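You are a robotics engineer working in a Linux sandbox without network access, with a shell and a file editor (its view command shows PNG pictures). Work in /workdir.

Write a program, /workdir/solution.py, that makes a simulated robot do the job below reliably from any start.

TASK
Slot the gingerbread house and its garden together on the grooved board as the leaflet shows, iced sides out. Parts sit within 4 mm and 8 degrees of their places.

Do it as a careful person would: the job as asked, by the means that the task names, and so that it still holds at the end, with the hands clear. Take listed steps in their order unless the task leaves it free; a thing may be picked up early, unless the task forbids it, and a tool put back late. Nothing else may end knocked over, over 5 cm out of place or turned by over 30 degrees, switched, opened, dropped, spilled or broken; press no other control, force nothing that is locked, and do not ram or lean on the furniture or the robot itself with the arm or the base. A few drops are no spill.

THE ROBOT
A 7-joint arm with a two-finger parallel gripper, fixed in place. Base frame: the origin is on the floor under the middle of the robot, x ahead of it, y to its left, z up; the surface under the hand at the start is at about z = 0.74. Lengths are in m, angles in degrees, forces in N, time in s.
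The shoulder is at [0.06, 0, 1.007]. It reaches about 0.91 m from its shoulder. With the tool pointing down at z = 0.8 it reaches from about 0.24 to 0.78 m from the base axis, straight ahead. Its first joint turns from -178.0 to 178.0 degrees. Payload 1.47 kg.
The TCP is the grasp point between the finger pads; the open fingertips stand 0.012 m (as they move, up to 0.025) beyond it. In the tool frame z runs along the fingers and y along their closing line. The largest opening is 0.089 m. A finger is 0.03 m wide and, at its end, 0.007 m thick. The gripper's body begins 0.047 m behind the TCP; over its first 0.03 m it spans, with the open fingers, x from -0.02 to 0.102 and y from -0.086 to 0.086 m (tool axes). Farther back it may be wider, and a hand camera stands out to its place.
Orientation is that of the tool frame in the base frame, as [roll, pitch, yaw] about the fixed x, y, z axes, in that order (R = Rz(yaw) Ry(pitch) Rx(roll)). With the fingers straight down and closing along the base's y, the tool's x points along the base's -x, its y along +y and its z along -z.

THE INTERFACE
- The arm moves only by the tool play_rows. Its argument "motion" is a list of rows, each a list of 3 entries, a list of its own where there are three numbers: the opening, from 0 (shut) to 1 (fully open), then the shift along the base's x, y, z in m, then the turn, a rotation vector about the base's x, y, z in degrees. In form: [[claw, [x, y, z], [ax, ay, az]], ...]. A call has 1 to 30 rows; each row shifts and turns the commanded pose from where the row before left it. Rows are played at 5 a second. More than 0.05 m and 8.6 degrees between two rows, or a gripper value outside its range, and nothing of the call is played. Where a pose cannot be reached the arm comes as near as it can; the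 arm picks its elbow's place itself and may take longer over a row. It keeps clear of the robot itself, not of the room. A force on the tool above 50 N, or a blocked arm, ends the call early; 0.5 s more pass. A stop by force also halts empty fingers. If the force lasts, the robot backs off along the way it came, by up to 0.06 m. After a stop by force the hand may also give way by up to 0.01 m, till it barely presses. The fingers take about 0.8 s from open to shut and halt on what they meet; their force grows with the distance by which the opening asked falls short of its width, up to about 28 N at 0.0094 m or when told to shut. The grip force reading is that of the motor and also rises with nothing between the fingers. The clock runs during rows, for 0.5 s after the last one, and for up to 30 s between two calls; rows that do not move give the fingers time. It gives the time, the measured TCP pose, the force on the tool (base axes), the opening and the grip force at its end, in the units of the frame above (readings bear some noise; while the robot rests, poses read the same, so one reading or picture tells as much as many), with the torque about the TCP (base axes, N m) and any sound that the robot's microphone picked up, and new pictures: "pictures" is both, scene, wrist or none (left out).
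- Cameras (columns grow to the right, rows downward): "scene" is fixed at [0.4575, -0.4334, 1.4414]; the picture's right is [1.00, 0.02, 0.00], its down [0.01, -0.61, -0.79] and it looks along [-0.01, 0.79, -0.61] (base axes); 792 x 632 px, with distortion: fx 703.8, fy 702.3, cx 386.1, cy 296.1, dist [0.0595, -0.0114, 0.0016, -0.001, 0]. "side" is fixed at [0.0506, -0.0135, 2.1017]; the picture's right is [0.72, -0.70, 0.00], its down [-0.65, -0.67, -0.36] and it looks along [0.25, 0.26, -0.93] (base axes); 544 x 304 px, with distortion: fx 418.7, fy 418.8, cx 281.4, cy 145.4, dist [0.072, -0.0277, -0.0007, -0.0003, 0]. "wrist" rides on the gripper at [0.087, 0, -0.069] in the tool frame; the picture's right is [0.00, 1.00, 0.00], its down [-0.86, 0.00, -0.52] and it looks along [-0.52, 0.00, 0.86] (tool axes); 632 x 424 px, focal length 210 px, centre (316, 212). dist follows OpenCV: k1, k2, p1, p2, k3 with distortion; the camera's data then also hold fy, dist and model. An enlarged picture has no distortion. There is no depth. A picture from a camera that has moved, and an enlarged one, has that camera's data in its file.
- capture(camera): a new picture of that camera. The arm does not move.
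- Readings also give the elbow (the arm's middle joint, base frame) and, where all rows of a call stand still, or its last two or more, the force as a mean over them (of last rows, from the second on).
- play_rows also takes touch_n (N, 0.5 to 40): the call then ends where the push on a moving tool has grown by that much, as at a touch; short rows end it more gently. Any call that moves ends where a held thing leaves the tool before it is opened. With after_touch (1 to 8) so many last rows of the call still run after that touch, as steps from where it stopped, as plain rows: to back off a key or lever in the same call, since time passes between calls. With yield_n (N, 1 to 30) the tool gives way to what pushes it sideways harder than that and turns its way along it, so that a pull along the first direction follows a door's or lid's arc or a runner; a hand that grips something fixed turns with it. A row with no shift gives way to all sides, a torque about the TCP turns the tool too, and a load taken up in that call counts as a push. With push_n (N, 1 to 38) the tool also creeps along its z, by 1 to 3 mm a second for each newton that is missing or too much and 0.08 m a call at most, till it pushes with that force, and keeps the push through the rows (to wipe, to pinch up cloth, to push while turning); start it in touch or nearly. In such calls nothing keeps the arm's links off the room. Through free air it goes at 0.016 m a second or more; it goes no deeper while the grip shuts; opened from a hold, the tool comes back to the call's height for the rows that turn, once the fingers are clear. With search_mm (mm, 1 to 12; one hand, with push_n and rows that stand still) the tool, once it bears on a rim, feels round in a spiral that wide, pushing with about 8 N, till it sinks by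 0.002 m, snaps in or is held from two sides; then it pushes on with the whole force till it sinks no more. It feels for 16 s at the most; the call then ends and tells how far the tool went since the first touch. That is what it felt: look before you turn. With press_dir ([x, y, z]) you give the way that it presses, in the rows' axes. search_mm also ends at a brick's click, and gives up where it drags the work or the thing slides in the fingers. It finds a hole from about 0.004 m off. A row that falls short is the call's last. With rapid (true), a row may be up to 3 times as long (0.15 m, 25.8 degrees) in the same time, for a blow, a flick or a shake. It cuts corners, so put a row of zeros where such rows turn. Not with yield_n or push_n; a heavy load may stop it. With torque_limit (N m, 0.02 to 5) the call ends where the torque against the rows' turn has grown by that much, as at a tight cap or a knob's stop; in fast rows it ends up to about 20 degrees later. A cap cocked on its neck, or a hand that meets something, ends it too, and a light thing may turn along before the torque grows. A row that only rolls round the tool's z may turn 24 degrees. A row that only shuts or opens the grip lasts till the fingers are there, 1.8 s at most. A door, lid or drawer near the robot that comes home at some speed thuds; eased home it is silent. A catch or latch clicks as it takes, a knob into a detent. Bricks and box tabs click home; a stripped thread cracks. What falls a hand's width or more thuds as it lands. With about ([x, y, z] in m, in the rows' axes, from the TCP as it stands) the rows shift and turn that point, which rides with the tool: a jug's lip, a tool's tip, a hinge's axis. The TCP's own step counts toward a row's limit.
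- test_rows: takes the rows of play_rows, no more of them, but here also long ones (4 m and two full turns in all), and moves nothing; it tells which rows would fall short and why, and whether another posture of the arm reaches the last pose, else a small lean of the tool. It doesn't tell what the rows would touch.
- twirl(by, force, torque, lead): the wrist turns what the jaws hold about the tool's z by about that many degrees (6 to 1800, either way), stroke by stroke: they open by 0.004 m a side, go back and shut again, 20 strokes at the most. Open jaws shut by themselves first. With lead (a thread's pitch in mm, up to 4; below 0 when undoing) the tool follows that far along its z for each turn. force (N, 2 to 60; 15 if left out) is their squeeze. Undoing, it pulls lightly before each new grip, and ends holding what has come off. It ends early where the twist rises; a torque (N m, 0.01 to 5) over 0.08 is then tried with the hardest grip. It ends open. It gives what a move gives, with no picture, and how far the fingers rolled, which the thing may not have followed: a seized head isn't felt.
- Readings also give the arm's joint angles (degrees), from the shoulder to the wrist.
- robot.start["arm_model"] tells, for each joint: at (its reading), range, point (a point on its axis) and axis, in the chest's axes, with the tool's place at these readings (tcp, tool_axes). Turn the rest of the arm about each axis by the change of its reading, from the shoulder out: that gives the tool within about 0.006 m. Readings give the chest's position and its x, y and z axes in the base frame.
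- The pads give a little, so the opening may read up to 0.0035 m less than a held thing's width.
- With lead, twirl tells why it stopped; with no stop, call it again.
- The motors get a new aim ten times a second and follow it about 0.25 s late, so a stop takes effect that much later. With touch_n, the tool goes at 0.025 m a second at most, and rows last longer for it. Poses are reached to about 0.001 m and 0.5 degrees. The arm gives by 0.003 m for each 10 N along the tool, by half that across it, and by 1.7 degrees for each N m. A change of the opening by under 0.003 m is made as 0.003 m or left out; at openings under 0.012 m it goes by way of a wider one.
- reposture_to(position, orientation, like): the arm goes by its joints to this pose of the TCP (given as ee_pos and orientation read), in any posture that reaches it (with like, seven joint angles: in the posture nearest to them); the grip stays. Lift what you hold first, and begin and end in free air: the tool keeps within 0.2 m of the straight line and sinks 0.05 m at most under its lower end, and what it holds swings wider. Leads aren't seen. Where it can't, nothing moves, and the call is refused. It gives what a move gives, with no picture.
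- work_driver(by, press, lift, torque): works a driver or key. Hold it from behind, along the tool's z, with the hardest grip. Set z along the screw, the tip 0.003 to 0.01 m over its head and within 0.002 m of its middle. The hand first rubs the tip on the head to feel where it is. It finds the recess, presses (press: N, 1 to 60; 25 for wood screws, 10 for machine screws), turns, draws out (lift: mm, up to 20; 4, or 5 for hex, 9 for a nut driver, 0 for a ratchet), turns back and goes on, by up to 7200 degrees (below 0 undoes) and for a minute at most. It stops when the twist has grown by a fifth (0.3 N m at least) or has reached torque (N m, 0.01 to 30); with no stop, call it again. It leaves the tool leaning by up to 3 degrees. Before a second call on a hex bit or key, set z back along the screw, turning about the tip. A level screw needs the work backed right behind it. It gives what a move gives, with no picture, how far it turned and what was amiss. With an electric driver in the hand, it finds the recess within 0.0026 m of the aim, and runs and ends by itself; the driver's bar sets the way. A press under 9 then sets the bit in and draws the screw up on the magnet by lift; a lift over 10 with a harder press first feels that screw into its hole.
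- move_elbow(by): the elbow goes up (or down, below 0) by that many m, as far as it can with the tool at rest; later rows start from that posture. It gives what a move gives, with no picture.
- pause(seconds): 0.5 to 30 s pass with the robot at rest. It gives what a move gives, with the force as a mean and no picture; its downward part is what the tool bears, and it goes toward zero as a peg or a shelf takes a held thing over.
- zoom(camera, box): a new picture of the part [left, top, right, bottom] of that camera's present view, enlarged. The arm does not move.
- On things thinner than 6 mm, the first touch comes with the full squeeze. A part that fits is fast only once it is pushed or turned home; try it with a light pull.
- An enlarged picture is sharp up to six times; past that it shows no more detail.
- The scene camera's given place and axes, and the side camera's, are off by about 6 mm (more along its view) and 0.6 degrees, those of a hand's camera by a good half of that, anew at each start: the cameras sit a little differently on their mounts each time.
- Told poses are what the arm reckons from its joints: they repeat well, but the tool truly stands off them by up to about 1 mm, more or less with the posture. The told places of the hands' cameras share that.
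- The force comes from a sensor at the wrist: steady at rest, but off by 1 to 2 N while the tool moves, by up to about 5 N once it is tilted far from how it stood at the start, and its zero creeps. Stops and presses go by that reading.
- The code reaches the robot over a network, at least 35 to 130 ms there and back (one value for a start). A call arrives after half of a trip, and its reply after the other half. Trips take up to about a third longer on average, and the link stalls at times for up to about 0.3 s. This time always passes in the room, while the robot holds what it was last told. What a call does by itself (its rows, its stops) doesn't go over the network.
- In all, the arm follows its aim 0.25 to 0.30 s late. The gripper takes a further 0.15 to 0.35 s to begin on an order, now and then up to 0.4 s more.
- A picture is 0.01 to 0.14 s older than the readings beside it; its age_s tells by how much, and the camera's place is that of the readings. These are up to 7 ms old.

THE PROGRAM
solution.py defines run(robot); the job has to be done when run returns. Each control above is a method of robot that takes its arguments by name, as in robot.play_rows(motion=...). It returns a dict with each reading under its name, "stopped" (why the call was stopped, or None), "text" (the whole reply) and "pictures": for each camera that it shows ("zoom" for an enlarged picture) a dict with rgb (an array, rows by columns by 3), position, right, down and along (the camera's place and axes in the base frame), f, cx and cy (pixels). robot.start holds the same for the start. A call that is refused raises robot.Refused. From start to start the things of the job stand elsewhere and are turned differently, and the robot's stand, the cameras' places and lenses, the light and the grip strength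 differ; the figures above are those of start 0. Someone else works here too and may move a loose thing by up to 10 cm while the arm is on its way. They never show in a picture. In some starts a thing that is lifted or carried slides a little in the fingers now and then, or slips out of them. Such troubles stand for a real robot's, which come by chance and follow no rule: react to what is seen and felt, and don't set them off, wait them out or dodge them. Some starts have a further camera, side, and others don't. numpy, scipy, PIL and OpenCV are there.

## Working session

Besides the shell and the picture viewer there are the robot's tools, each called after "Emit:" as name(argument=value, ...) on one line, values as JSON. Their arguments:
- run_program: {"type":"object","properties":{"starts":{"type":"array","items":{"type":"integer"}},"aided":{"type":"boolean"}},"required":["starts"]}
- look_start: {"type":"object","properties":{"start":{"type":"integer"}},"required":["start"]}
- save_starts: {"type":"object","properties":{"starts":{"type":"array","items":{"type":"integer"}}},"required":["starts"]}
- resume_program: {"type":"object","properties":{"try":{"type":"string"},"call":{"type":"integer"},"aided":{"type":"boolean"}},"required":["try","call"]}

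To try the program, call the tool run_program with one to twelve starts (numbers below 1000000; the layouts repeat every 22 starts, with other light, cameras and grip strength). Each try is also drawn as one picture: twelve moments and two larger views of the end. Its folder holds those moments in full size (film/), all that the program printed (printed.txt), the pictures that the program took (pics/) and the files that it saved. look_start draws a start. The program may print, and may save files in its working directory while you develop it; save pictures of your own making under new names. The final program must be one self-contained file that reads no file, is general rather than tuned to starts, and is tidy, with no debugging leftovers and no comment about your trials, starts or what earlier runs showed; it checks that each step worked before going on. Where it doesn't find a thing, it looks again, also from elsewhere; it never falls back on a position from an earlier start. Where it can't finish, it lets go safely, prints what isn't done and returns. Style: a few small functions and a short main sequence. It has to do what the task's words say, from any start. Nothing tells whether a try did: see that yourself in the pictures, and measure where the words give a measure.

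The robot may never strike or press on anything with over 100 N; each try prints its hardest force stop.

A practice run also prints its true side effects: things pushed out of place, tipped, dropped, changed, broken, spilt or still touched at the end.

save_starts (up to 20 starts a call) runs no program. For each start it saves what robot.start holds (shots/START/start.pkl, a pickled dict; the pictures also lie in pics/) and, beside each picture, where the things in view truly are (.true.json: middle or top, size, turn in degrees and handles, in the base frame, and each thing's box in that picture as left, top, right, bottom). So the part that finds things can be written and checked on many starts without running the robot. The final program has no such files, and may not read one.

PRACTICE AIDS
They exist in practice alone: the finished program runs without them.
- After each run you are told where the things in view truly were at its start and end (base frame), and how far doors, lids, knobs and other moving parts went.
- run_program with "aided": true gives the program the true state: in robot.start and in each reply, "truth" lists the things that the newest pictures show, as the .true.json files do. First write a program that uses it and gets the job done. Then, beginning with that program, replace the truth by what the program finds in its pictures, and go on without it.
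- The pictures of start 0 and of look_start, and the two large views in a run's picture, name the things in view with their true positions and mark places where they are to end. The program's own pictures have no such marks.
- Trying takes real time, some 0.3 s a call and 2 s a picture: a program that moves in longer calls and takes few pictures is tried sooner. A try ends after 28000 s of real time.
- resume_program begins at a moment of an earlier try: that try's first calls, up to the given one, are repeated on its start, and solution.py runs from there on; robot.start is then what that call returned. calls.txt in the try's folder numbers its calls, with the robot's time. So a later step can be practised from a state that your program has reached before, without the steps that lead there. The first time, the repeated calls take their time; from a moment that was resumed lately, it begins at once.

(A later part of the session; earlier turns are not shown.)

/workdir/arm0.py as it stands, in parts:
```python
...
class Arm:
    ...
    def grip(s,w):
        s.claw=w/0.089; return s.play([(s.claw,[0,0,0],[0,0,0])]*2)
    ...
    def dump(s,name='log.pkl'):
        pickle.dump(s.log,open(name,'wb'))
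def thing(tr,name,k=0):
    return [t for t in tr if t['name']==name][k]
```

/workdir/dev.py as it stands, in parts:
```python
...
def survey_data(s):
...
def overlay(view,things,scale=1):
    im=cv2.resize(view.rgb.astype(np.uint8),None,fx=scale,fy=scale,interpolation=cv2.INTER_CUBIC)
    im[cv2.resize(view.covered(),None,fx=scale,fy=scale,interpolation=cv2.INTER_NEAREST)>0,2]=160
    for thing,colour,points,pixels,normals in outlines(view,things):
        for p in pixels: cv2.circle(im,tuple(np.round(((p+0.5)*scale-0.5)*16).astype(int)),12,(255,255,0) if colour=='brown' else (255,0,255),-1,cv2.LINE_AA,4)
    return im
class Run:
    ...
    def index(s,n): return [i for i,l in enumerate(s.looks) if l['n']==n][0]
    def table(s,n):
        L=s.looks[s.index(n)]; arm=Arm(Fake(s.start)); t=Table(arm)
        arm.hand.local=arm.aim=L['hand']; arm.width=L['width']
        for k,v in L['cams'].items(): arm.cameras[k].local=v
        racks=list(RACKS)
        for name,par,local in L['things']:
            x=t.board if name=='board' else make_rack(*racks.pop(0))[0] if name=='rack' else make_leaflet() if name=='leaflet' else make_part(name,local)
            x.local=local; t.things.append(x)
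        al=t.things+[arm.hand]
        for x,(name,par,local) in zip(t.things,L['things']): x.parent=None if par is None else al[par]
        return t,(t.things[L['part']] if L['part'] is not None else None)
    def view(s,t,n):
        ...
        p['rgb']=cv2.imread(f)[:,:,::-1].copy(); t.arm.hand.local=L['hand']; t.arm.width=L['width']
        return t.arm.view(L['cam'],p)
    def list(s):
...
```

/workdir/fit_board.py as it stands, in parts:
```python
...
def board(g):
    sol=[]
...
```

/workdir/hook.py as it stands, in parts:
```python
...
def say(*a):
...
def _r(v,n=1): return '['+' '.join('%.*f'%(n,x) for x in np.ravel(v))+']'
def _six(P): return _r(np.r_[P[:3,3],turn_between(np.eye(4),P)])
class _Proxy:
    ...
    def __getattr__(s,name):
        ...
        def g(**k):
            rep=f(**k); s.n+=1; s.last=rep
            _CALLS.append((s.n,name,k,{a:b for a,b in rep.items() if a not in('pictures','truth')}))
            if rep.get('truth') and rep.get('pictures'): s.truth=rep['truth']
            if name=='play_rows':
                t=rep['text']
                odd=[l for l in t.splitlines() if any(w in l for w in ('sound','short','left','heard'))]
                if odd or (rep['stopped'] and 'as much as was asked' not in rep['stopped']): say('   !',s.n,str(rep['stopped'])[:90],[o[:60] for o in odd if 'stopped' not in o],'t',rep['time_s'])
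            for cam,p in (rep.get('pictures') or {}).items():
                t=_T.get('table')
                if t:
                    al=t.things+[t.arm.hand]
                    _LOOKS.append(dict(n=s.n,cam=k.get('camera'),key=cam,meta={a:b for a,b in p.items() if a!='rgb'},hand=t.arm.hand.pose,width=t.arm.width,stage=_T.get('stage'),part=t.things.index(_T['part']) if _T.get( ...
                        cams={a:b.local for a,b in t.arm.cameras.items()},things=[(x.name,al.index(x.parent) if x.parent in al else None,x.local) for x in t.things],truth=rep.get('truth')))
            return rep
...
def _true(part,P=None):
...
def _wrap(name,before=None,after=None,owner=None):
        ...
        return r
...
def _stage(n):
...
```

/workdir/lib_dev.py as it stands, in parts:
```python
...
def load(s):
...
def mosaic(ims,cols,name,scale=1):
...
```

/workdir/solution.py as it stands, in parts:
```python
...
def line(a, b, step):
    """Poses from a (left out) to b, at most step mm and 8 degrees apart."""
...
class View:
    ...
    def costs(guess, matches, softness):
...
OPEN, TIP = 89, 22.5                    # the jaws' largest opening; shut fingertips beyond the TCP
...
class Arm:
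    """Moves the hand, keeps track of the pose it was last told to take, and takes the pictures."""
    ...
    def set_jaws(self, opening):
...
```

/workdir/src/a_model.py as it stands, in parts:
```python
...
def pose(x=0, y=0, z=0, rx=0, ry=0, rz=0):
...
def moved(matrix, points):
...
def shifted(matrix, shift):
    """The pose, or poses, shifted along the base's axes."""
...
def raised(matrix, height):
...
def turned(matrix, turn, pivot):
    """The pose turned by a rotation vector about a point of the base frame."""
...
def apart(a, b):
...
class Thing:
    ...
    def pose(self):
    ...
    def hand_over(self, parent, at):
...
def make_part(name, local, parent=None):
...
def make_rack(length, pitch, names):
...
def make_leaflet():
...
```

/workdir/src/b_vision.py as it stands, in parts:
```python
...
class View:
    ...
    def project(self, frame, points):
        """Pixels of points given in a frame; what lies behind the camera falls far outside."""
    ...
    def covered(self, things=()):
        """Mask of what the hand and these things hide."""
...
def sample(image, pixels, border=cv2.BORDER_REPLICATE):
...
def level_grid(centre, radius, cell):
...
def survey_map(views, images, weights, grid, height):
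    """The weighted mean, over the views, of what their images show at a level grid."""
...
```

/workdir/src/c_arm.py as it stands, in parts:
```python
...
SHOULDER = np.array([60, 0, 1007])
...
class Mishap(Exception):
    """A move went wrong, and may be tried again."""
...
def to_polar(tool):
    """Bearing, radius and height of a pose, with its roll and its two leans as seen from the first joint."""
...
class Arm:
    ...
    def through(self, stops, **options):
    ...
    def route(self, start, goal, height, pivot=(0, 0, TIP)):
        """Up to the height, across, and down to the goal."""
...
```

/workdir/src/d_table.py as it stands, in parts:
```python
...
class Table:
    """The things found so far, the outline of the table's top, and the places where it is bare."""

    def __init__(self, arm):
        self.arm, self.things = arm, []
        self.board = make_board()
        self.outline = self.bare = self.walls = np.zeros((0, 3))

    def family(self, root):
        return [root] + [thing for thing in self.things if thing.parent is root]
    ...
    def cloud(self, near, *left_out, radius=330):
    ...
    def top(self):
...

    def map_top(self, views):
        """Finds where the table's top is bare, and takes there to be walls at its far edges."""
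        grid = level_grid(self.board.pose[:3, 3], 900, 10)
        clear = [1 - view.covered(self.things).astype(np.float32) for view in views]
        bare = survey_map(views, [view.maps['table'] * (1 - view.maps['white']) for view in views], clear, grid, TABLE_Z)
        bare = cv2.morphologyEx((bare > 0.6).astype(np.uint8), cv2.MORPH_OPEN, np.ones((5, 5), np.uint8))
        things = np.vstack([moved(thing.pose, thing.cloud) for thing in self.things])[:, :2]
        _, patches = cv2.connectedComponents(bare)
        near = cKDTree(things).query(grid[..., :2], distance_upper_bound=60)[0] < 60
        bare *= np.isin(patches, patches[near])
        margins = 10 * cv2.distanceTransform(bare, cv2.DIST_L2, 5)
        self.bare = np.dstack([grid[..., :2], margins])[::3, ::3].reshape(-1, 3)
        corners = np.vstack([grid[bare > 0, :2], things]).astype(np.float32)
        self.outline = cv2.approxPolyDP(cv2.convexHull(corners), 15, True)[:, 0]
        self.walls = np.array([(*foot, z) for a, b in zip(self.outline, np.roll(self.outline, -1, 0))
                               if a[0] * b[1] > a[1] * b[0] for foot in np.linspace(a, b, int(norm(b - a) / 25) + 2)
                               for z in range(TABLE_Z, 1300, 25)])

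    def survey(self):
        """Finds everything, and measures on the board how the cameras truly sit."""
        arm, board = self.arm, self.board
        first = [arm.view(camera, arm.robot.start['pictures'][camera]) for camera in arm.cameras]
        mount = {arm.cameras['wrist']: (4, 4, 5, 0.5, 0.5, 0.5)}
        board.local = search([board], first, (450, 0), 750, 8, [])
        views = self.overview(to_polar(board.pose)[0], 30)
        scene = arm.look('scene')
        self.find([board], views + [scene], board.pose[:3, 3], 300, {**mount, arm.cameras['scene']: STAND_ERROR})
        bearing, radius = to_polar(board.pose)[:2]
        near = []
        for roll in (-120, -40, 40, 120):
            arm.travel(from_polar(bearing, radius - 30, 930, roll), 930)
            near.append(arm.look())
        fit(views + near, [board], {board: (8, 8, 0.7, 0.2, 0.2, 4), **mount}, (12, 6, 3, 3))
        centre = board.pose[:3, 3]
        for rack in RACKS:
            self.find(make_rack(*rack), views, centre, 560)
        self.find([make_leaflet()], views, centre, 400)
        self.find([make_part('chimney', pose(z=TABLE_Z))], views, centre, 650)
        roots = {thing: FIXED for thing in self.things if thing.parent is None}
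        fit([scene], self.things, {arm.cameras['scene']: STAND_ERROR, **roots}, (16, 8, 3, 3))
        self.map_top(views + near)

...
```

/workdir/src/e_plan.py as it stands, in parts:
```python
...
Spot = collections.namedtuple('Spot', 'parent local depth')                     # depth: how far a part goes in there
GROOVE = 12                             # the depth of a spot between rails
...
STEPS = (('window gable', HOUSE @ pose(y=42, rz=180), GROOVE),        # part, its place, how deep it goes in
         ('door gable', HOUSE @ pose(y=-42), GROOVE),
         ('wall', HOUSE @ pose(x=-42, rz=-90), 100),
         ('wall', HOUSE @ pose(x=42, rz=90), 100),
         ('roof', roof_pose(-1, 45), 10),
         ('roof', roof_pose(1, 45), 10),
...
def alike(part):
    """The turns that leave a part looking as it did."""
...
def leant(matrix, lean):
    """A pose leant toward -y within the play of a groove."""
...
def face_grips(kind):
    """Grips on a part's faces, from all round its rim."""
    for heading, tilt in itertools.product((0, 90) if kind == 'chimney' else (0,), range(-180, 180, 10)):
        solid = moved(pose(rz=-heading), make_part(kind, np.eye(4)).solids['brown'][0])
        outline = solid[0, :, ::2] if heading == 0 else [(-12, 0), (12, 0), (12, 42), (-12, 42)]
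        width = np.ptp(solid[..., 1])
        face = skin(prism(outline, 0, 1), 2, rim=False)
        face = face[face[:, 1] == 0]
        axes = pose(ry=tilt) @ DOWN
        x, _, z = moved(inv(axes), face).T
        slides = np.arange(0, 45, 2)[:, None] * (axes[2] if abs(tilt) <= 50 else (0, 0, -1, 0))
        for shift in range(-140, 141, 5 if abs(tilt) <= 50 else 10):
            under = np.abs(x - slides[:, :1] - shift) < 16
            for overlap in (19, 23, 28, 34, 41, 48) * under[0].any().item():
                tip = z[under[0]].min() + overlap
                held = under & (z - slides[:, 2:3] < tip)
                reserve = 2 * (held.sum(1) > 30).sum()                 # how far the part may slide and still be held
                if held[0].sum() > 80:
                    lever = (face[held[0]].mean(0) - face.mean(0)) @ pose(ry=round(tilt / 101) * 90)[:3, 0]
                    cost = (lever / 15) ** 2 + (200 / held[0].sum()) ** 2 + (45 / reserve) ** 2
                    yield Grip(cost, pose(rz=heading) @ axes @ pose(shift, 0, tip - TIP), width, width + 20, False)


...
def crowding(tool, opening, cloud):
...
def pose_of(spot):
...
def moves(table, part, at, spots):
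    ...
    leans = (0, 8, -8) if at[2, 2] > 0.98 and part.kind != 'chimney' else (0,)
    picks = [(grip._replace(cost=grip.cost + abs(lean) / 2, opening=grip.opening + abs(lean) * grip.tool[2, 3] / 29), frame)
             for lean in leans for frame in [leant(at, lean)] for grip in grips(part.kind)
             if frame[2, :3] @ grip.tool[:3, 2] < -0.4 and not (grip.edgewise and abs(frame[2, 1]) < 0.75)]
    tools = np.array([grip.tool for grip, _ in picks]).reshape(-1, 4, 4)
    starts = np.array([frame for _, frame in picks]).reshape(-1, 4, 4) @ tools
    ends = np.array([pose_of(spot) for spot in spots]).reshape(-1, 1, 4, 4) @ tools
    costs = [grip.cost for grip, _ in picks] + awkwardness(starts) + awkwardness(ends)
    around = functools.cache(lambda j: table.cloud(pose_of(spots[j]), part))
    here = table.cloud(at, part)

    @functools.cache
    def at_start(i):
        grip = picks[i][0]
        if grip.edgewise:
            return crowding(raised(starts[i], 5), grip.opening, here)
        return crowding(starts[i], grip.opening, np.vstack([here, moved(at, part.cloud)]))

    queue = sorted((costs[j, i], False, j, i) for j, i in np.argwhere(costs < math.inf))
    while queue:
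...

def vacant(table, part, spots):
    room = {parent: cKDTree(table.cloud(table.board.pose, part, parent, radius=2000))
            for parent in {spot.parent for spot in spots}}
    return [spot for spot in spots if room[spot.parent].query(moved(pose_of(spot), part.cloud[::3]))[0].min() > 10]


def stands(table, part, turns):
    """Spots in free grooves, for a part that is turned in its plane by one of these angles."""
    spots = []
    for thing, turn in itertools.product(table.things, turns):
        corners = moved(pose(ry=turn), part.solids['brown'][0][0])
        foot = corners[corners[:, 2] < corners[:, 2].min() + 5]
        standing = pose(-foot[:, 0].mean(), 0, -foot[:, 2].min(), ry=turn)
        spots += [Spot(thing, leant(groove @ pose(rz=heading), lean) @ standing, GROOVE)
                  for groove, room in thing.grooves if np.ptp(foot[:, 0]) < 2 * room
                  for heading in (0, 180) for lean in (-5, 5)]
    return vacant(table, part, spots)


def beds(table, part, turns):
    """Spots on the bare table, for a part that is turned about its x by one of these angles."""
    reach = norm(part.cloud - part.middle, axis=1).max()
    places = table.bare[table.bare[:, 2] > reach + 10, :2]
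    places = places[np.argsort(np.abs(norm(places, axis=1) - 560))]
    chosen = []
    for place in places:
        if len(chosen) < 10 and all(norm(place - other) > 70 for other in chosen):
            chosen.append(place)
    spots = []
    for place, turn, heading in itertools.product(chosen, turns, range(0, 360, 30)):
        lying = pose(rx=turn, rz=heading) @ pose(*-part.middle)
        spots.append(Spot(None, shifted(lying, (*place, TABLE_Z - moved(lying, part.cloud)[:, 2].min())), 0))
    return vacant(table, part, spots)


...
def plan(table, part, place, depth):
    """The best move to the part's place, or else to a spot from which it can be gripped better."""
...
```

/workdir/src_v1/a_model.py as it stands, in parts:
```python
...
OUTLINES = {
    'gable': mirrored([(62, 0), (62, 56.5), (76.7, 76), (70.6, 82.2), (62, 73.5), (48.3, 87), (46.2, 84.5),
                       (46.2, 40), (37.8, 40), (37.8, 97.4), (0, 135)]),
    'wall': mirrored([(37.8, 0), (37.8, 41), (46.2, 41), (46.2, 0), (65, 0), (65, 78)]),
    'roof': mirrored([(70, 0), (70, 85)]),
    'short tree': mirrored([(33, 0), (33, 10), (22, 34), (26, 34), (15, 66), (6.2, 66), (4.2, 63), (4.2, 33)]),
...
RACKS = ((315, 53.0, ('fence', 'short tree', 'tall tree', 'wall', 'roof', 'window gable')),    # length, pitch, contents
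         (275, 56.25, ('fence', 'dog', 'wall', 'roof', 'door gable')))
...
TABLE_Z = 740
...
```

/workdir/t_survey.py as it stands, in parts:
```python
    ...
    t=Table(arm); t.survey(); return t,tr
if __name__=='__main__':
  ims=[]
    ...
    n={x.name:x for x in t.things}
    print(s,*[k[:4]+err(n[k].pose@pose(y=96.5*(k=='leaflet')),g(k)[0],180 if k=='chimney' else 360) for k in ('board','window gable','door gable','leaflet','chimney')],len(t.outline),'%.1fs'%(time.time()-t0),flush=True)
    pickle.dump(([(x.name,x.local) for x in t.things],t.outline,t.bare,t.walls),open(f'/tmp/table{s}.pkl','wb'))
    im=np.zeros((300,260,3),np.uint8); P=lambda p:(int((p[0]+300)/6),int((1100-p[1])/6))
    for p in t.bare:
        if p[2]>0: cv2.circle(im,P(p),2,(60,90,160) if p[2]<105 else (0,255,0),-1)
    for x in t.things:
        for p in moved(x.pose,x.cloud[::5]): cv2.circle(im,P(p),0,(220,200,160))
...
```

View /workdir/pics/v.png

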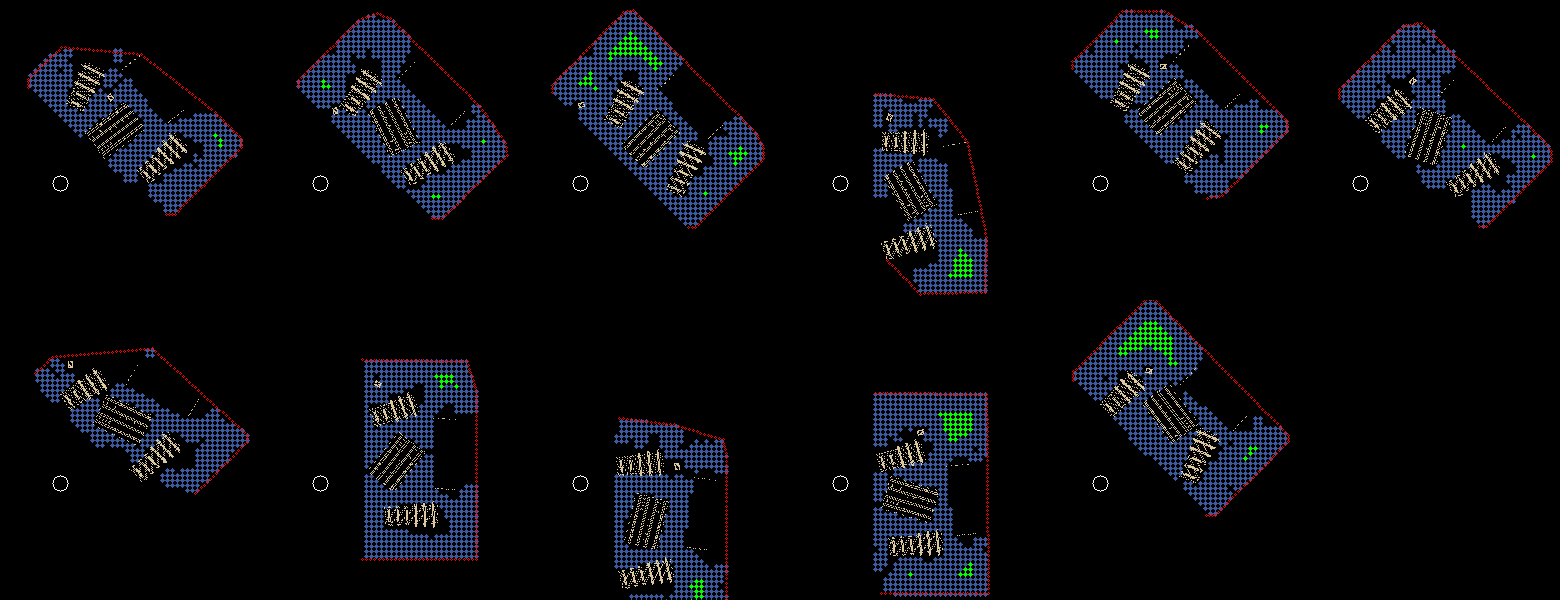

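```bash
cd /workdir && python - <<'E'
s=open('src/d_table.py').read()
a=s.index("    def map_top(self"); b=s.index("    def survey(self")
s=s[:a]+'''    def map_top(self, views):
        """Finds the corners of the table's top, and takes there to be walls at its far edges."""
        grid = level_grid(self.board.pose[:3, 3], 900, 10)
        clear = [1 - view.covered(self.things).astype(np.float32) for view in views]
        bare = survey_map(views, [view.maps['table'] for view in views], clear, grid, TABLE_Z) > 0.45
        _, patches = cv2.connectedComponents(cv2.morphologyEx(np.uint8(bare), cv2.MORPH_OPEN, np.ones((5, 5), np.uint8)))
        things = self.cloud(self.board.pose, radius=900)[:, :2]
        beside = patches[cKDTree(things).query(grid[..., :2], distance_upper_bound=40)[0] < 40]
        points = np.vstack([grid[np.isin(patches, beside[beside > 0]), :2], things])
        self.corners = cv2.boxPoints(cv2.minAreaRect(points.astype(np.float32)))
        self.walls = np.array([(*foot, z) for a, b in zip(self.corners, np.roll(self.corners, -1, 0))
                               if a[0] * b[1] > a[1] * b[0] for foot in np.linspace(a, b, int(norm(b - a) / 25))
                               for z in range(TABLE_Z, 1300, 25)])

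'''+s[b:]
s=s.replace("self.outline = self.bare = self.walls","self.corners = self.walls").replace("self.outline","self.corners")
s=s.replace("The things found so far, the outline of the table's top, and the places where it is bare.","The things found so far, and the corners of the table's top.")
open('src/d_table.py','w').write(s)
s=open('src/e_plan.py').read()
a=s.index("    reach = norm(part.cloud"); b=s.index("    spots = []\n    for place, turn, heading")
s=s[:a]+'''    size = norm(part.cloud - part.middle, axis=1).max()
    things = cKDTree(table.cloud(table.board.pose, part, radius=900)[:, :2])
    places = level_grid(SHOULDER, 750, 20)[..., :2].reshape(-1, 2)
    room = np.minimum(things.query(places)[0], [cv2.pointPolygonTest(table.corners, p, True) - 15 for p in places]) - size
    worth = np.where(room > 0, np.minimum(room, 60) - np.abs(norm(places - SHOULDER[:2], axis=1) - 530) / 4, -np.inf)
    chosen = []
    while len(chosen) < 10 and worth.max() > -60:
        chosen.append(places[worth.argmax()])
        worth[norm(places - chosen[-1], axis=1) < 70] = -np.inf
'''+s[b:]
s=s.replace('''min())), 0))
    return vacant(table, part, spots)''','''min())), 0))
    return spots''')
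a=s.index("def vacant("); b=s.index("def stands(")
s=s[:a]+s[b:]
s=s.replace('''    for thing, turn in itertools.product(table.things, turns):
        corners''','''    for thing, turn in itertools.product([thing for thing in table.things if thing.grooves], turns):
        others = cKDTree(table.cloud(thing.pose, part, thing))
        corners''')
s=s.replace('''        spots += [Spot(thing, leant(groove @ pose(rz=heading), lean) @ standing, GROOVE)
                  for groove, room in thing.grooves if np.ptp(foot[:, 0]) < 2 * room
                  for heading in (0, 180) for lean in (-5, 5)]
    return vacant(table, part, spots)''','''        for (groove, room), heading, lean in itertools.product(thing.grooves, (0, 180), (-5, 5)):
            spot = Spot(thing, leant(groove @ pose(rz=heading), lean) @ standing, GROOVE)
            if np.ptp(foot[:, 0]) < 2 * room and others.query(moved(pose_of(spot), part.cloud[::3]))[0].min() > 10:
                spots.append(spot)
    return spots''')
open('src/e_plan.py','w').write(s)
s=open('t_survey.py').read()
s=s.replace("t.outline,t.bare,t.walls","t.corners,t.walls").replace("len(t.outline)","np.round(norm(np.diff(t.corners[:3],axis=0),axis=1)),round(math.degrees(math.atan2(*(t.corners[1]-t.corners[0])))%90,1),len(t.walls)")
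s=s.replace('''    for p in t.bare:
        if p[2]>0: cv2.circle(im,P(p),2,(60,90,160) if p[2]<105 else (0,255,0),-1)
''','')
open('t_survey.py','w').write(s)
E
cat > t_plan.py <<'E'
from dev import *
def table_at(s,k):
    """the table of start s with the first k steps done; gives table, part, step"""
    things,corners,walls=pickle.load(open(f'/tmp/table{s}.pkl','rb'))
    arm,V,tr=survey_data(s); arm.can_go=lambda *a:True
    t=Table(arm); t.corners,t.walls=corners,walls
    t.things=[t.board]+make_rack(*RACKS[0])+make_rack(*RACKS[1])+[make_leaflet(),make_part('chimney',pose())]
    for x,(n,l) in zip(t.things,things): assert n==x.name; x.local=l
    spare=sorted(t.things,key=lambda x:to_polar(x.pose)[1])
    for i,(name,place,depth) in enumerate(STEPS):
        part=next(x for x in spare if x.name==name); spare.remove(part)
        if i==k: return t,part,STEPS[i]
        part.parent,part.local=t.board,place
def tilt(T): return round(math.degrees(math.acos(-T[2,2].clip(-1,1))))
def chain(t,part,step):
    out=[]
    for _ in range(6):
        try: grip,start,spot=plan(t,part,*step[1:])
        except Trouble: return out+['FAIL']
        P=pose_of(spot); final=spot.parent is t.board and norm((spot.local-step[1])[:3,3])<12 and (part.kind=='roof' and spot.depth==10 or any(apart(spot.local,step[1]@a)[1]<4.5 for a in alike(part)))
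        kind='home' if final else 'bed' if spot.parent is None else spot.parent.name[0]+('up' if abs(P[2,2])>.9 else 'side')
        out.append('%s%d>%s%d'%('E' if grip.edgewise else 'F',tilt(start),kind,tilt(P@grip.tool)))
        if final: return out
        part.hand_over(spot.parent,P@(pose() if spot.parent is None else pose()))
        if spot.parent is not None:
            z=P[:3,1]; ax=np.cross(z,(0,0,1)); part.hand_over(spot.parent,turned(P,ax/norm(ax)*-math.degrees(math.asin(z[2])),moved(P,part.middle)*(1,1,0)+(0,0,755)))
    return out+['LOOP']
if __name__=='__main__':
  if sys.argv[1]=='plain':
    for s in map(int,sys.argv[2:]):
        t0=time.time(); print(s,*[chain(*table_at(s,k))[0].replace('home','') for k in range(12)],'%.0fs'%(time.time()-t0),flush=True)
  else:
    rng=np.random.default_rng(int(sys.argv[1]))
    for i in range(int(sys.argv[2])):
        s=rng.integers(11); k=i%12; t,part,step=table_at(s,k); t0=time.time()
        a=part.pose[:2,3]; b=(t.board.pose@step[1])[:2,3]
        tree=cKDTree(t.cloud(t.board.pose,part,radius=900))
        for _ in range(200):
            xy=a+(b-a)*rng.random()+rng.normal(size=2)*50
            L=pose(rx=rng.choice((90,-90)),rz=rng.uniform(0,360))@pose(*-part.middle)
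            for z in (740,750,759,760):
                P=shifted(L,(*xy,z-moved(L,part.cloud)[:,2].min())); w=moved(P,part.cloud)
                c=t.cloud(P,part,radius=120); c=c[c[:,2]>z+.5]
                if not len(c) or cKDTree(c[:,:2]).query(w[:,:2])[0].min()>5: break
            else: continue
            break
        part.hand_over(None,P)
        print(s,part.name,z,*chain(t,part,step),'%.0fs'%(time.time()-t0),flush=True)
E
python t_survey.py 0 1 2 3 4 5 6 7 8 9 10 | cut -c1-3,80-; (python t_plan.py plain 0 1 2 3 4 5 > /tmp/a.txt 2>&1 & python t_plan.py plain 6 7 8 9 10 > /tmp/b.txt 2>&1; wait; cat /tmp/a.txt /tmp/b.txt)
```

```text
0 b.1 [1209.  686.] 45.0 2346 6.7s
1 b.2 [1209.  693.] 45.0 2346 6.4s
2 b.3 [1223.  700.] 45.0 2392 6.4s
3 b.5 [ 690. 1200.] 0.0 2346 6.5s
4 b.0 [1209.  686.] 45.0 2346 6.5s
5 b.9 [1214.  689.] 44.6 2346 6.1s
6 b.6 [1202.  686.] 45.0 2346 6.3s
7 b.4 [ 680. 1210.] 0.0 2346 6.2s
8 b.4 [ 690. 1210.] 0.0 2346 6.2s
9 b.4 [1210.  690.] 0.0 2346 6.5s
10 1.4 [1216.  700.] 45.0 2392 6.7s
0 F30>30 F20>20 F0>0 F0>0 F0>14 F10>17 F0>0 F10>10 F10>10 F20>20 F30>30 F10>10 19s
1 F41>40 F20>20 F0>0 F0>0 F0>14 F20>24 F0>0 F30>30 F10>10 F30>30 F60>60 F10>10 12s
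2 F10>10 F0>0 F0>0 F0>0 F0>14 F0>14 F0>0 F20>20 F10>10 F30>30 F20>20 F10>10 13s
Traceback (most recent call last):
  File "/workdir/t_plan.py", line 31, in <module>
    t0=time.time(); print(s,*[chain(*table_at(s,k))[0].replace('home','') for k in range(12)],'%.0fs'%(time.time()-t0),flush=True)
                              ~~~~~^^^^^^^^^^^^^^^^
  File "/workdir/t_plan.py", line 18, in chain
    try: grip,start,spot=plan(t,part,*step[1:])
                         ~~~~^^^^^^^^^^^^^^^^^^
  File "<string>", line 1043, in plan
  File "<string>", line 1037, in stages
  File "<string>", line 1018, in beds
cv2.error: OpenCV(4.12.0) :-1: error: (-5:Bad argument) in function 'pointPolygonTest'
> Overload resolution failed:
>  - Can't parse 'pt'. Sequence item with index 0 has a wrong type
>  - Can't parse 'pt'. Sequence item with index 0 has a wrong type

6 F20>20 F0>0 F0>0 F0>0 F0>14 F0>14 F10>10 F30>30 F10>10 F10>11 F30>30 F10>10 18s
7 F20>20 F30>30 F0>0 F0>0 F0>14 F0>14 F10>10 F30>30 F10>10 F30>30 F30>30 F10>10 17s
8 F20>20 F0>0 F0>0 F0>0 F0>14 F10>17 F0>0 F30>30 F0>0 F30>30 F60>60 F10>10 7s
9 F10>10 F0>0 F0>0 F0>0 F0>14 F0>14 F0>0 F10>10 F10>10 F30>30 F30>30 F10>10 15s
10 F10>10 F0>0 F0>0 F0>0 F0>14 F0>14 F10>10 F30>30 F10>10 F30>30 F60>60 F10>10 10s
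```

```bash
cd /workdir && python - <<'E'
s=open('src/e_plan.py').read()
s=s.replace("level_grid(SHOULDER, 750, 20)[..., :2].reshape(-1, 2)","level_grid(SHOULDER, 750, 20)[..., :2].reshape(-1, 2).astype(float)")
s=s.replace('''        if grip.edgewise:
            return crowding(raised(starts[i], 5), grip.opening, here)
        return crowding(starts[i], grip.opening, np.vstack([here, moved(at, part.cloud)]))
''','''        return crowding(raised(starts[i], 5 if grip.edgewise else 2), grip.opening, here if grip.edgewise else with_part)
''')
s=s.replace('''    here = table.cloud(at, part)
''','''    here = table.cloud(at, part)
    with_part = np.vstack([here, moved(at, part.cloud)])
''')
s=s.replace("(19, 23, 28, 34, 41, 48)","(18, 21, 24, 28, 34, 41, 48)").replace("held[0].sum() > 80","held[0].sum() > 70")
open('src/e_plan.py','w').write(s)
s=open('t_plan.py').read()
s=s.replace("pose(*-part.middle)","pose(*-part.middle)")
open('t_plan.py','w').write(s)
E
(python t_plan.py plain 0 1 2 3 4 5 > /tmp/a.txt 2>&1 & python t_plan.py plain 6 7 8 9 10 > /tmp/b.txt 2>&1; wait; cat /tmp/a.txt /tmp/b.txt)
```

```text
0 F30>30 F20>20 F0>0 F0>0 F0>14 F10>17 F0>0 F10>10 F10>10 F20>20 F30>30 F10>10 22s
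1 F41>40 F20>20 F0>0 F0>0 F0>14 F20>24 F0>0 F20>20 F10>10 F30>30 F30>30 F10>10 15s
2 F10>10 F0>0 F0>0 F0>0 F0>14 F0>14 F0>0 F20>20 F10>10 F30>30 F20>20 F10>10 17s
3 F0>0 F0>0 F0>0 F0>0 F0>14 F0>14 F0>0 F20>20 F10>10 F0>4 F30>30 F10>10 20s
4 F20>20 F20>20 F0>0 F0>0 F0>14 F10>17 F30>30 F20>20 F10>10 F30>30 F10>11 F10>10 15s
5 F41>40 F0>0 F0>0 F0>0 F0>14 F30>33 F10>10 F20>20 F10>10 F30>30 F30>30 F10>10 18s
6 F20>20 F0>0 F0>0 F0>0 F0>14 F0>14 F10>10 F20>20 F10>10 F10>11 F30>30 F10>10 23s
7 F20>20 F30>30 F0>0 F0>0 F0>14 F0>14 F10>10 F20>20 F10>10 F30>30 F30>30 F10>10 21s
8 F20>20 F0>0 F0>0 F0>0 F0>14 F10>17 F0>0 F20>20 F0>0 F30>30 F30>30 F10>10 9s
9 F10>10 F0>0 F0>0 F0>0 F0>14 F0>14 F0>0 F10>10 F10>10 F30>30 F30>30 F10>10 18s
10 F10>10 F0>0 F0>0 F0>0 F0>14 F0>14 F10>10 F20>20 F10>10 F30>30 F30>30 F10>10 13s
```

```bash
cd /workdir && (timeout 560 python t_plan.py 1 24 > /tmp/a.txt 2>&1 & timeout 560 python t_plan.py 2 24 > /tmp/b.txt 2>&1; wait; cat /tmp/a.txt /tmp/b.txt)
```

```text
5 window gable 759 E20>bup65 F10>home10 2s
9 door gable 759 E35>bup60 F0>rup5 F10>home10 1s
9 wall 759 E20>rside65 F60>home30 5s
2 wall 759 E40>rside45 F60>home30 4s
9 roof 760 E40>rside45 F60>home33 2s
1 roof 760 E40>rside45 F50>bup42 F0>bup14 F0>bup14 F0>bup14 F0>bup14 LOOP 1s
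1 chimney 750 F30>home60 0s
9 short tree 740 E30>home60 0s
1 tall tree 760 E50>home40 0s
6 fence 750 E35>bed35 E30>rup55 F10>home11 7s
10 fence 759 E25>bed25 E35>bup50 F30>home30 13s
7 dog 750 E0>bed0 E60>home30 1s
5 window gable 740 E5>bed5 E40>home50 1s
10 door gable 760 E30>home60 0s
7 wall 759 E35>rside50 F60>home30 1s
5 wall 750 E30>rside55 F60>home30 3s
2 roof 740 E35>rside50 F50>bup42 F0>bup14 F0>bup14 F0>bup14 F0>bup14 LOOP 1s
9 roof 760 E35>rside50 F50>home42 0s
4 chimney 740 F0>bed0 F40>home50 2s
3 short tree 759 E55>rup30 F20>home20 1s
8 tall tree 760 E45>home45 0s
0 fence 740 E30>bed30 E20>bup65 F13>home11 12s
5 fence 760 E60>home34 0s
8 dog 750 E35>bed35 E35>rup50 F10>home10 1s
9 window gable 759 E25>home65 1s
3 door gable 759 E0>bed0 E35>rup50 F0>home0 1s
8 wall 740 E0>bed0 E45>rside40 F60>home30 4s
4 wall 759 E45>rside40 F60>home30 3s
2 roof 760 E35>rside50 F60>home33 2s
3 roof 760 E40>rside45 F60>home33 0s
0 chimney 750 F10>bed10 F40>home50 5s
6 short tree 740 E35>rup50 F20>home20 2s
8 tall tree 759 E40>home50 0s
2 fence 750 E30>bed30 E30>home64 1s
9 fence 760 E45>home49 0s
6 dog 760 E40>rup45 F10>home10 0s
0 window gable 759 E45>home45 0s
5 door gable 760 FAIL 0s
6 wall 759 E40>rside45 F60>home30 3s
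2 wall 759 E35>rside50 F60>home30 4s
2 roof 760 E35>rside50 F60>home33 0s
7 roof 759 E40>rside45 F50>home42 0s
5 chimney 740 F40>home50 0s
8 short tree 759 E0>bed0 E35>rup50 F20>home20 2s
1 tall tree 740 E40>home50 0s
6 fence 750 E50>rup35 F10>home11 13s
3 fence 740 E35>rup50 F30>home30 7s
5 dog 760 E40>rup45 F10>home10 0s
```

```bash
cd /workdir && python - <<'E'
s=open('src/e_plan.py').read()
s=s.replace('''    around = functools.cache''','''    costs[np.outer([spot.depth > GROOVE for spot in spots], [grip.edgewise for grip, _ in picks]) > 0] = math.inf
    around = functools.cache''')
open('src/e_plan.py','w').write(s)
s=open('hook.py').read()
s=s.replace("things=[(x.name,al.index(x.parent) if x.parent in al else None,x.local) for x in t.things]","things=[(x.name,al.index(x.parent) if x.parent in al else None,x.local) for x in t.things],slack=[x.slack for x in t.things],room=(t.corners,t.walls)")
s=s.replace("('sound','short','left','heard')","('sound','fell short','left','heard')")
open('hook.py','w').write(s)
s=open('dev.py').read()
s=s.replace("        return t,(t.things[L['part']]","        for x,k in zip(t.things,L.get('slack',[])): x.slack=k\n        if 'room' in L: t.corners,t.walls=L['room']\n        return t,(t.things[L['part']]")
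open('dev.py','w').write(s)
E
cat > hook_more.py <<'E'
def _n(): return _T['robot'].n
def _tilt(T): return round(math.degrees(math.acos(-T[2,2].clip(-1,1))))
_wrap('survey',lambda t:_T.__setitem__('table',t),lambda r,t:say('survey n=%d board'%_n(),_six(t.board.pose)),Table)
_wrap('recognise',None,lambda r,t,root,*a: say('  recognise',root.name,r,_r(root.pose[:3,3])) if not r or _T.get('stage') else None,Table)
def _build_b(t,part,*a): _T['part']=part; _T['k']=_T.get('k',-1)+1; say('== %s n=%d'%(part.name,_n()))
_wrap('build',_build_b)
_wrap('plan',None,lambda r,t,part,*a: say('  plan %s%d > %s %d depth %d'%('E' if r[0].edgewise else 'F',_tilt(r[1]),r[2].parent and r[2].parent.name,_tilt(pose_of(r[2])@r[0].tool),r[2].depth)))
_wrap('take',_stage('take'),lambda r,t,part,*a: say('  held n=%d w %.1f/%.1f'%(_n(),t.arm.width,r[0].width)))
_wrap('reach_for',None,lambda r,arm,grip,start,up: say('  reach n=%d'%_n(),r,_r((inv(start)@arm.hand.pose)[:3,3])) if grip.edgewise or not r else None)
def _measure_a(r,t,thing,*a): say('  measure n=%d'%_n(),thing.name,'%.2f'%r,_true(thing) if not thing.grooves else _true(_T['part']))
_wrap('measure',None,_measure_a,Table)
_wrap('locate',lambda *a:_T.__setitem__('stage','locate'),None,Table)
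_wrap('identify',None,lambda r,t,part,v,k,place: say('  identify n=%d'%_n(),r,_r(place,0),_r(part.pose[:3,3],0),'normal',_r(part.pose[:3,1],2),_true(part)),Table)
_wrap('carry',_stage('carry'))
def _seat_b(arm,part,spot): _T['stage']='seat'; _T['home']=pose_of(spot)
_wrap('seat',_seat_b,lambda *a:_T.__setitem__('stage','placed'))
def _glide_a(r,arm,*a,**k):
    if k.get('touch_n') and _T['stage']=='seat':
        say('  touch' if not r else '  no touch','n=%d'%_n(),_six(inv(_T['home'])@_T['part'].pose))
_wrap('glide',None,_glide_a,Arm)
_wrap('in_place',None,lambda r,t,part,place: say('  in place',r,_six(inv(t.board.pose@place@pose(*part.middle))@part.pose@pose(*part.middle)),'t',_T['robot'].last.get('time_s')))
_travel=Arm.travel
def _travel_drop(arm,goal,height,pivot=(0,0,TIP)):
    if _T.get('stage')=='carry' and _DROPS.get(_T['k']):
        f=_DROPS.pop(_T['k']); way=arm.route(arm.aim,goal,height,pivot)
        way=[p for a,b in zip([arm.aim]+way,way) for p in line(a,b,45)]; i=max(1,int(f*len(way)))
        arm.through(way[:i],settle=0); w=arm.opening; arm.load=None; arm.opening=arm.width+10
        arm.through(way[i:i+4],settle=0); arm.set_jaws(w); say('  LET FALL at',_r(arm.hand.pose[:3,3],0))
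        raise Mishap('let fall')
    return _travel(arm,goal,height,pivot)
Arm.travel=_travel_drop
_run=run
def run(robot):
    _T['robot']=p=_Proxy(robot)
    try: _run(p)
    finally:
        _pickle.dump(dict(looks=_LOOKS,calls=_CALLS,start={k:v for k,v in robot.start.items() if k!='pictures'}),open('looks.pkl','wb'))
E
cat > mk.sh <<'E'
cat src/*.py hook.py hook_more.py > solution.py; echo "_DROPS=${1:-dict()}" >> solution.py
E
sh mk.sh '{0:.45,2:.45,4:.4,6:.4,7:.4,8:.4,9:.4,11:.4}'; python -c "import ast;ast.parse(open('solution.py').read())"; python -m pyflakes solution.py 2>&1 | head
```

```text
python3.13: No module named pyflakes
```

Emit:
run_program(starts=[0], aided=true)

```text
start 0: the program ran to its end; ended at 248 s after 126 calls; force stops 0; side effects: none; picture: runs/016_start0/film.png
truly, at the start (base frame, m): grooved board middle [0.391, 0.315, 0.749], turned -143.0 degrees; gingerbread fence middle [0.159, 0.476, 0.767], turned -26.0 degrees; gingerbread dog middle [0.185, 0.526, 0.778], turned -26.0 degrees; gingerbread wall middle [0.209, 0.577, 0.787], turned -26.0 degrees; gingerbread roof middle [0.234, 0.628, 0.79], turned -26.0 degrees; gingerbread door gable middle [0.259, 0.678, 0.815], turned -26.0 degrees; gingerbread fence middle [0.578, 0.054, 0.767], turned -45.0 degrees; gingerbread short tree middle [0.616, 0.091, 0.781], turned -45.0 degrees; gingerbread tall tree middle [0.654, 0.128, 0.797], turned -45.0 degrees; gingerbread wall middle [0.692, 0.165, 0.787], turned -45.0 degrees; gingerbread roof middle [0.73, 0.202, 0.79], turned -45.0 degrees; gingerbread window gable middle [0.767, 0.24, 0.815], turned -45.0 degrees; gingerbread chimney middle [0.364, 0.514, 0.762], turned -51.0 degrees; cooling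 rack middle [0.673, 0.147, 0.75], turned -45.0 degrees
truly, at the end (base frame, m): grooved board middle [0.391, 0.315, 0.749], turned -143.0 degrees; gingerbread fence middle [0.159, 0.476, 0.767], turned -26.0 degrees; gingerbread dog middle [0.185, 0.526, 0.778], turned -26.0 degrees; gingerbread wall middle [0.209, 0.577, 0.787], turned -26.0 degrees; gingerbread roof middle [0.234, 0.628, 0.79], turned -26.0 degrees; gingerbread door gable middle [0.259, 0.678, 0.815], turned -26.0 degrees; gingerbread fence middle [0.578, 0.054, 0.767], turned -45.0 degrees; gingerbread short tree middle [0.616, 0.091, 0.781], turned -45.0 degrees; gingerbread tall tree middle [0.654, 0.128, 0.797], turned -45.0 degrees; gingerbread wall middle [0.692, 0.165, 0.787], turned -45.0 degrees; gingerbread roof middle [0.734, 0.207, 0.79], turned -45.0 degrees; gingerbread window gable middle [0.642, 0.325, 0.743], turned -1.0 degrees; gingerbread chimney middle [0.364, 0.514, 0.762], turned -51.0 degrees; leaflet middle [0.641, 0.58, 0.873], turned -51.0 degrees; cooling rack middle [0.673, 0.147, 0.75], turned -45.0 degrees
Looking for the window gable: let fall.
Looking for the window gable: it could not be gripped.
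Stopped: there is no way to take the window gable and bring it to its place. Not in place: window gable, door gable, wall, wall, roof, roof, chimney, short tree, tall tree, fence, fence, dog.
```

```bash
cd /workdir && cat runs/016_start0/dev.log | cut -c1-170; python -c "
from dev import *
R=Run('016_start0'); print([(l[0],l[2]) for l in R.list()][8:])"
```

```text
survey n=16 board [390.7 315.6 750.0 -0.0 -0.1 -143.2]
== window gable n=16
  plan F30 > board 30 depth 12
  measure n=20 window gable 0.91 true-est [-0.1 0.1 -0.5] yaw 1 tilt 0
  held n=23 w 6.1/7.0
  LET FALL at [571 271 967]
  identify n=43 True [658 295 770] [640 259 743] normal [-0.00 -0.01 -1.00] true-est [-0.2 -1.1 0.2] yaw -0 tilt 90
  in place False [163.0 -74.8 -75.6 -86.7 30.4 -29.9] t None
  plan E19 > None 20 depth 0
  measure n=46 window gable 0.79 true-est [-0.6 -0.2 1.8] yaw -0 tilt 90
  reach n=49 False [1.8 0.2 -5.1]
  plan E17 > None 15 depth 0
  measure n=53 window gable 0.80 true-est [0.3 -0.4 1.1] yaw -0 tilt 90
  reach n=56 False [1.4 -0.1 -5.0]
  plan E17 > None 15 depth 0
  measure n=60 window gable 0.80 true-est [-0.2 -0.4 2.0] yaw -0 tilt 90
  reach n=63 False [1.8 -0.4 -6.0]
  plan E16 > None 15 depth 0
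  measure n=67 window gable 0.80 true-est [-0.1 -0.4 2.0] yaw -0 tilt 90
  reach n=70 False [1.5 -0.1 -6.0]
  plan E17 > None 15 depth 0
  measure n=74 window gable 0.80 true-est [0.3 -0.5 1.8] yaw -0 tilt 90
  reach n=77 False [1.3 -0.4 -5.1]
  identify n=95 True [625 301 806] [640 259 742] normal [0.00 0.00 -1.00] true-est [0.2 -0.8 0.1] yaw 0 tilt 90
  in place False [162.7 -74.4 -75.4 -86.3 29.6 -30.0] t None
  plan E15 > None 15 depth 0
  measure n=98 window gable 0.81 true-est [0.3 -0.4 2.1] yaw 0 tilt 90
  reach n=101 False [0.8 0.1 -4.7]
  plan E16 > None 15 depth 0
  measure n=105 window gable 0.80 true-est [0.4 -0.7 1.8] yaw 0 tilt 90
  reach n=108 False [0.6 0.6 -4.0]
  plan E16 > None 15 depth 0
  measure n=112 window gable 0.80 true-est [0.7 -0.9 2.1] yaw 0 tilt 90
  reach n=115 True [0.6 0.4 -3.3]
  plan E11 > None 10 depth 0
  measure n=121 window gable 0.81 true-est [-0.0 -4.2 4.1] yaw -0 tilt 90
  reach n=124 False [1.3 -0.3 -7.4]
[(20, 'take'), (29, 'locate'), (31, 'locate'), (33, 'locate'), (35, 'locate'), (37, 'locate'), (39, 'locate'), (41, 'locate'), (43, 'locate'), (46, 'take'), (53, 'take'), (60, 'take'), (67, 'take'), (74, 'take'), (81, 'locate'), (83, 'locate'), (85, 'locate'), (87, 'locate'), (89, 'locate'), (91, 'locate'), (93, 'locate'), (95, 'locate'), (98, 'take'), (105, 'take'), (112, 'take'), (121, 'take')]
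```

```bash
cd /workdir && cat > t_v.py <<'E'
from dev import *
R=Run('016_start0')
for n,name,k,rep in R.calls[45:50]: print(n,name,k.get('motion',[[0]])[0][0],len(k.get('motion',[])),rep.get('width'),rep.get('wrist_force'),rep.get('moment'),rep.get('ee_pos'))
t,part=R.table(46); v=R.view(t,46); P=part.pose
a=overlay(v,t.things,2)[100:700,300:1000]
v=R.view(t,43); k=4
X,Z=np.meshgrid(np.arange(170*k)/k-85,143-np.arange(150*k)/k)
ims=[]
for n in (37,41,43):
    v=R.view(t,n); ims.append(sample(v.rgb,v.project(P,np.dstack([X,X*0-3.5,Z]))))
im=(255*(np.mean(ims,0)/255)**0.7).astype(np.uint8)
o=np.array(OUTLINES['gable']); cv2.polylines(im,[np.round(np.c_[(o[:,0]+85)*k,(143-o[:,1])*k]).astype(np.int32)],True,(0,255,255),1)
mosaic([a,im],2,'v')
E
python t_v.py
```

```text
46 capture 0 0 None None None None
47 play_rows 0.88 11 0.0781 [-0.9, -1.4, 2.3] [0.06, -0.09, -0.01] [0.644, 0.356, 0.7707]
48 play_rows 0.88 20 0.0784 [-0.7, -0.7, 2.2] [0.01, -0.05, 0.01] [0.6439, 0.356, 0.7642]
49 play_rows 0.88 3 0.0781 [-1.5, -0.6, 1.3] [0.01, -0.06, -0.01] [0.6437, 0.3559, 0.7646]
50 play_rows 0.88 7 0.0774 [-0.1, -0.2, 0.1] [0.03, 0.0, 0.01] [0.6443, 0.3559, 0.8135]
```

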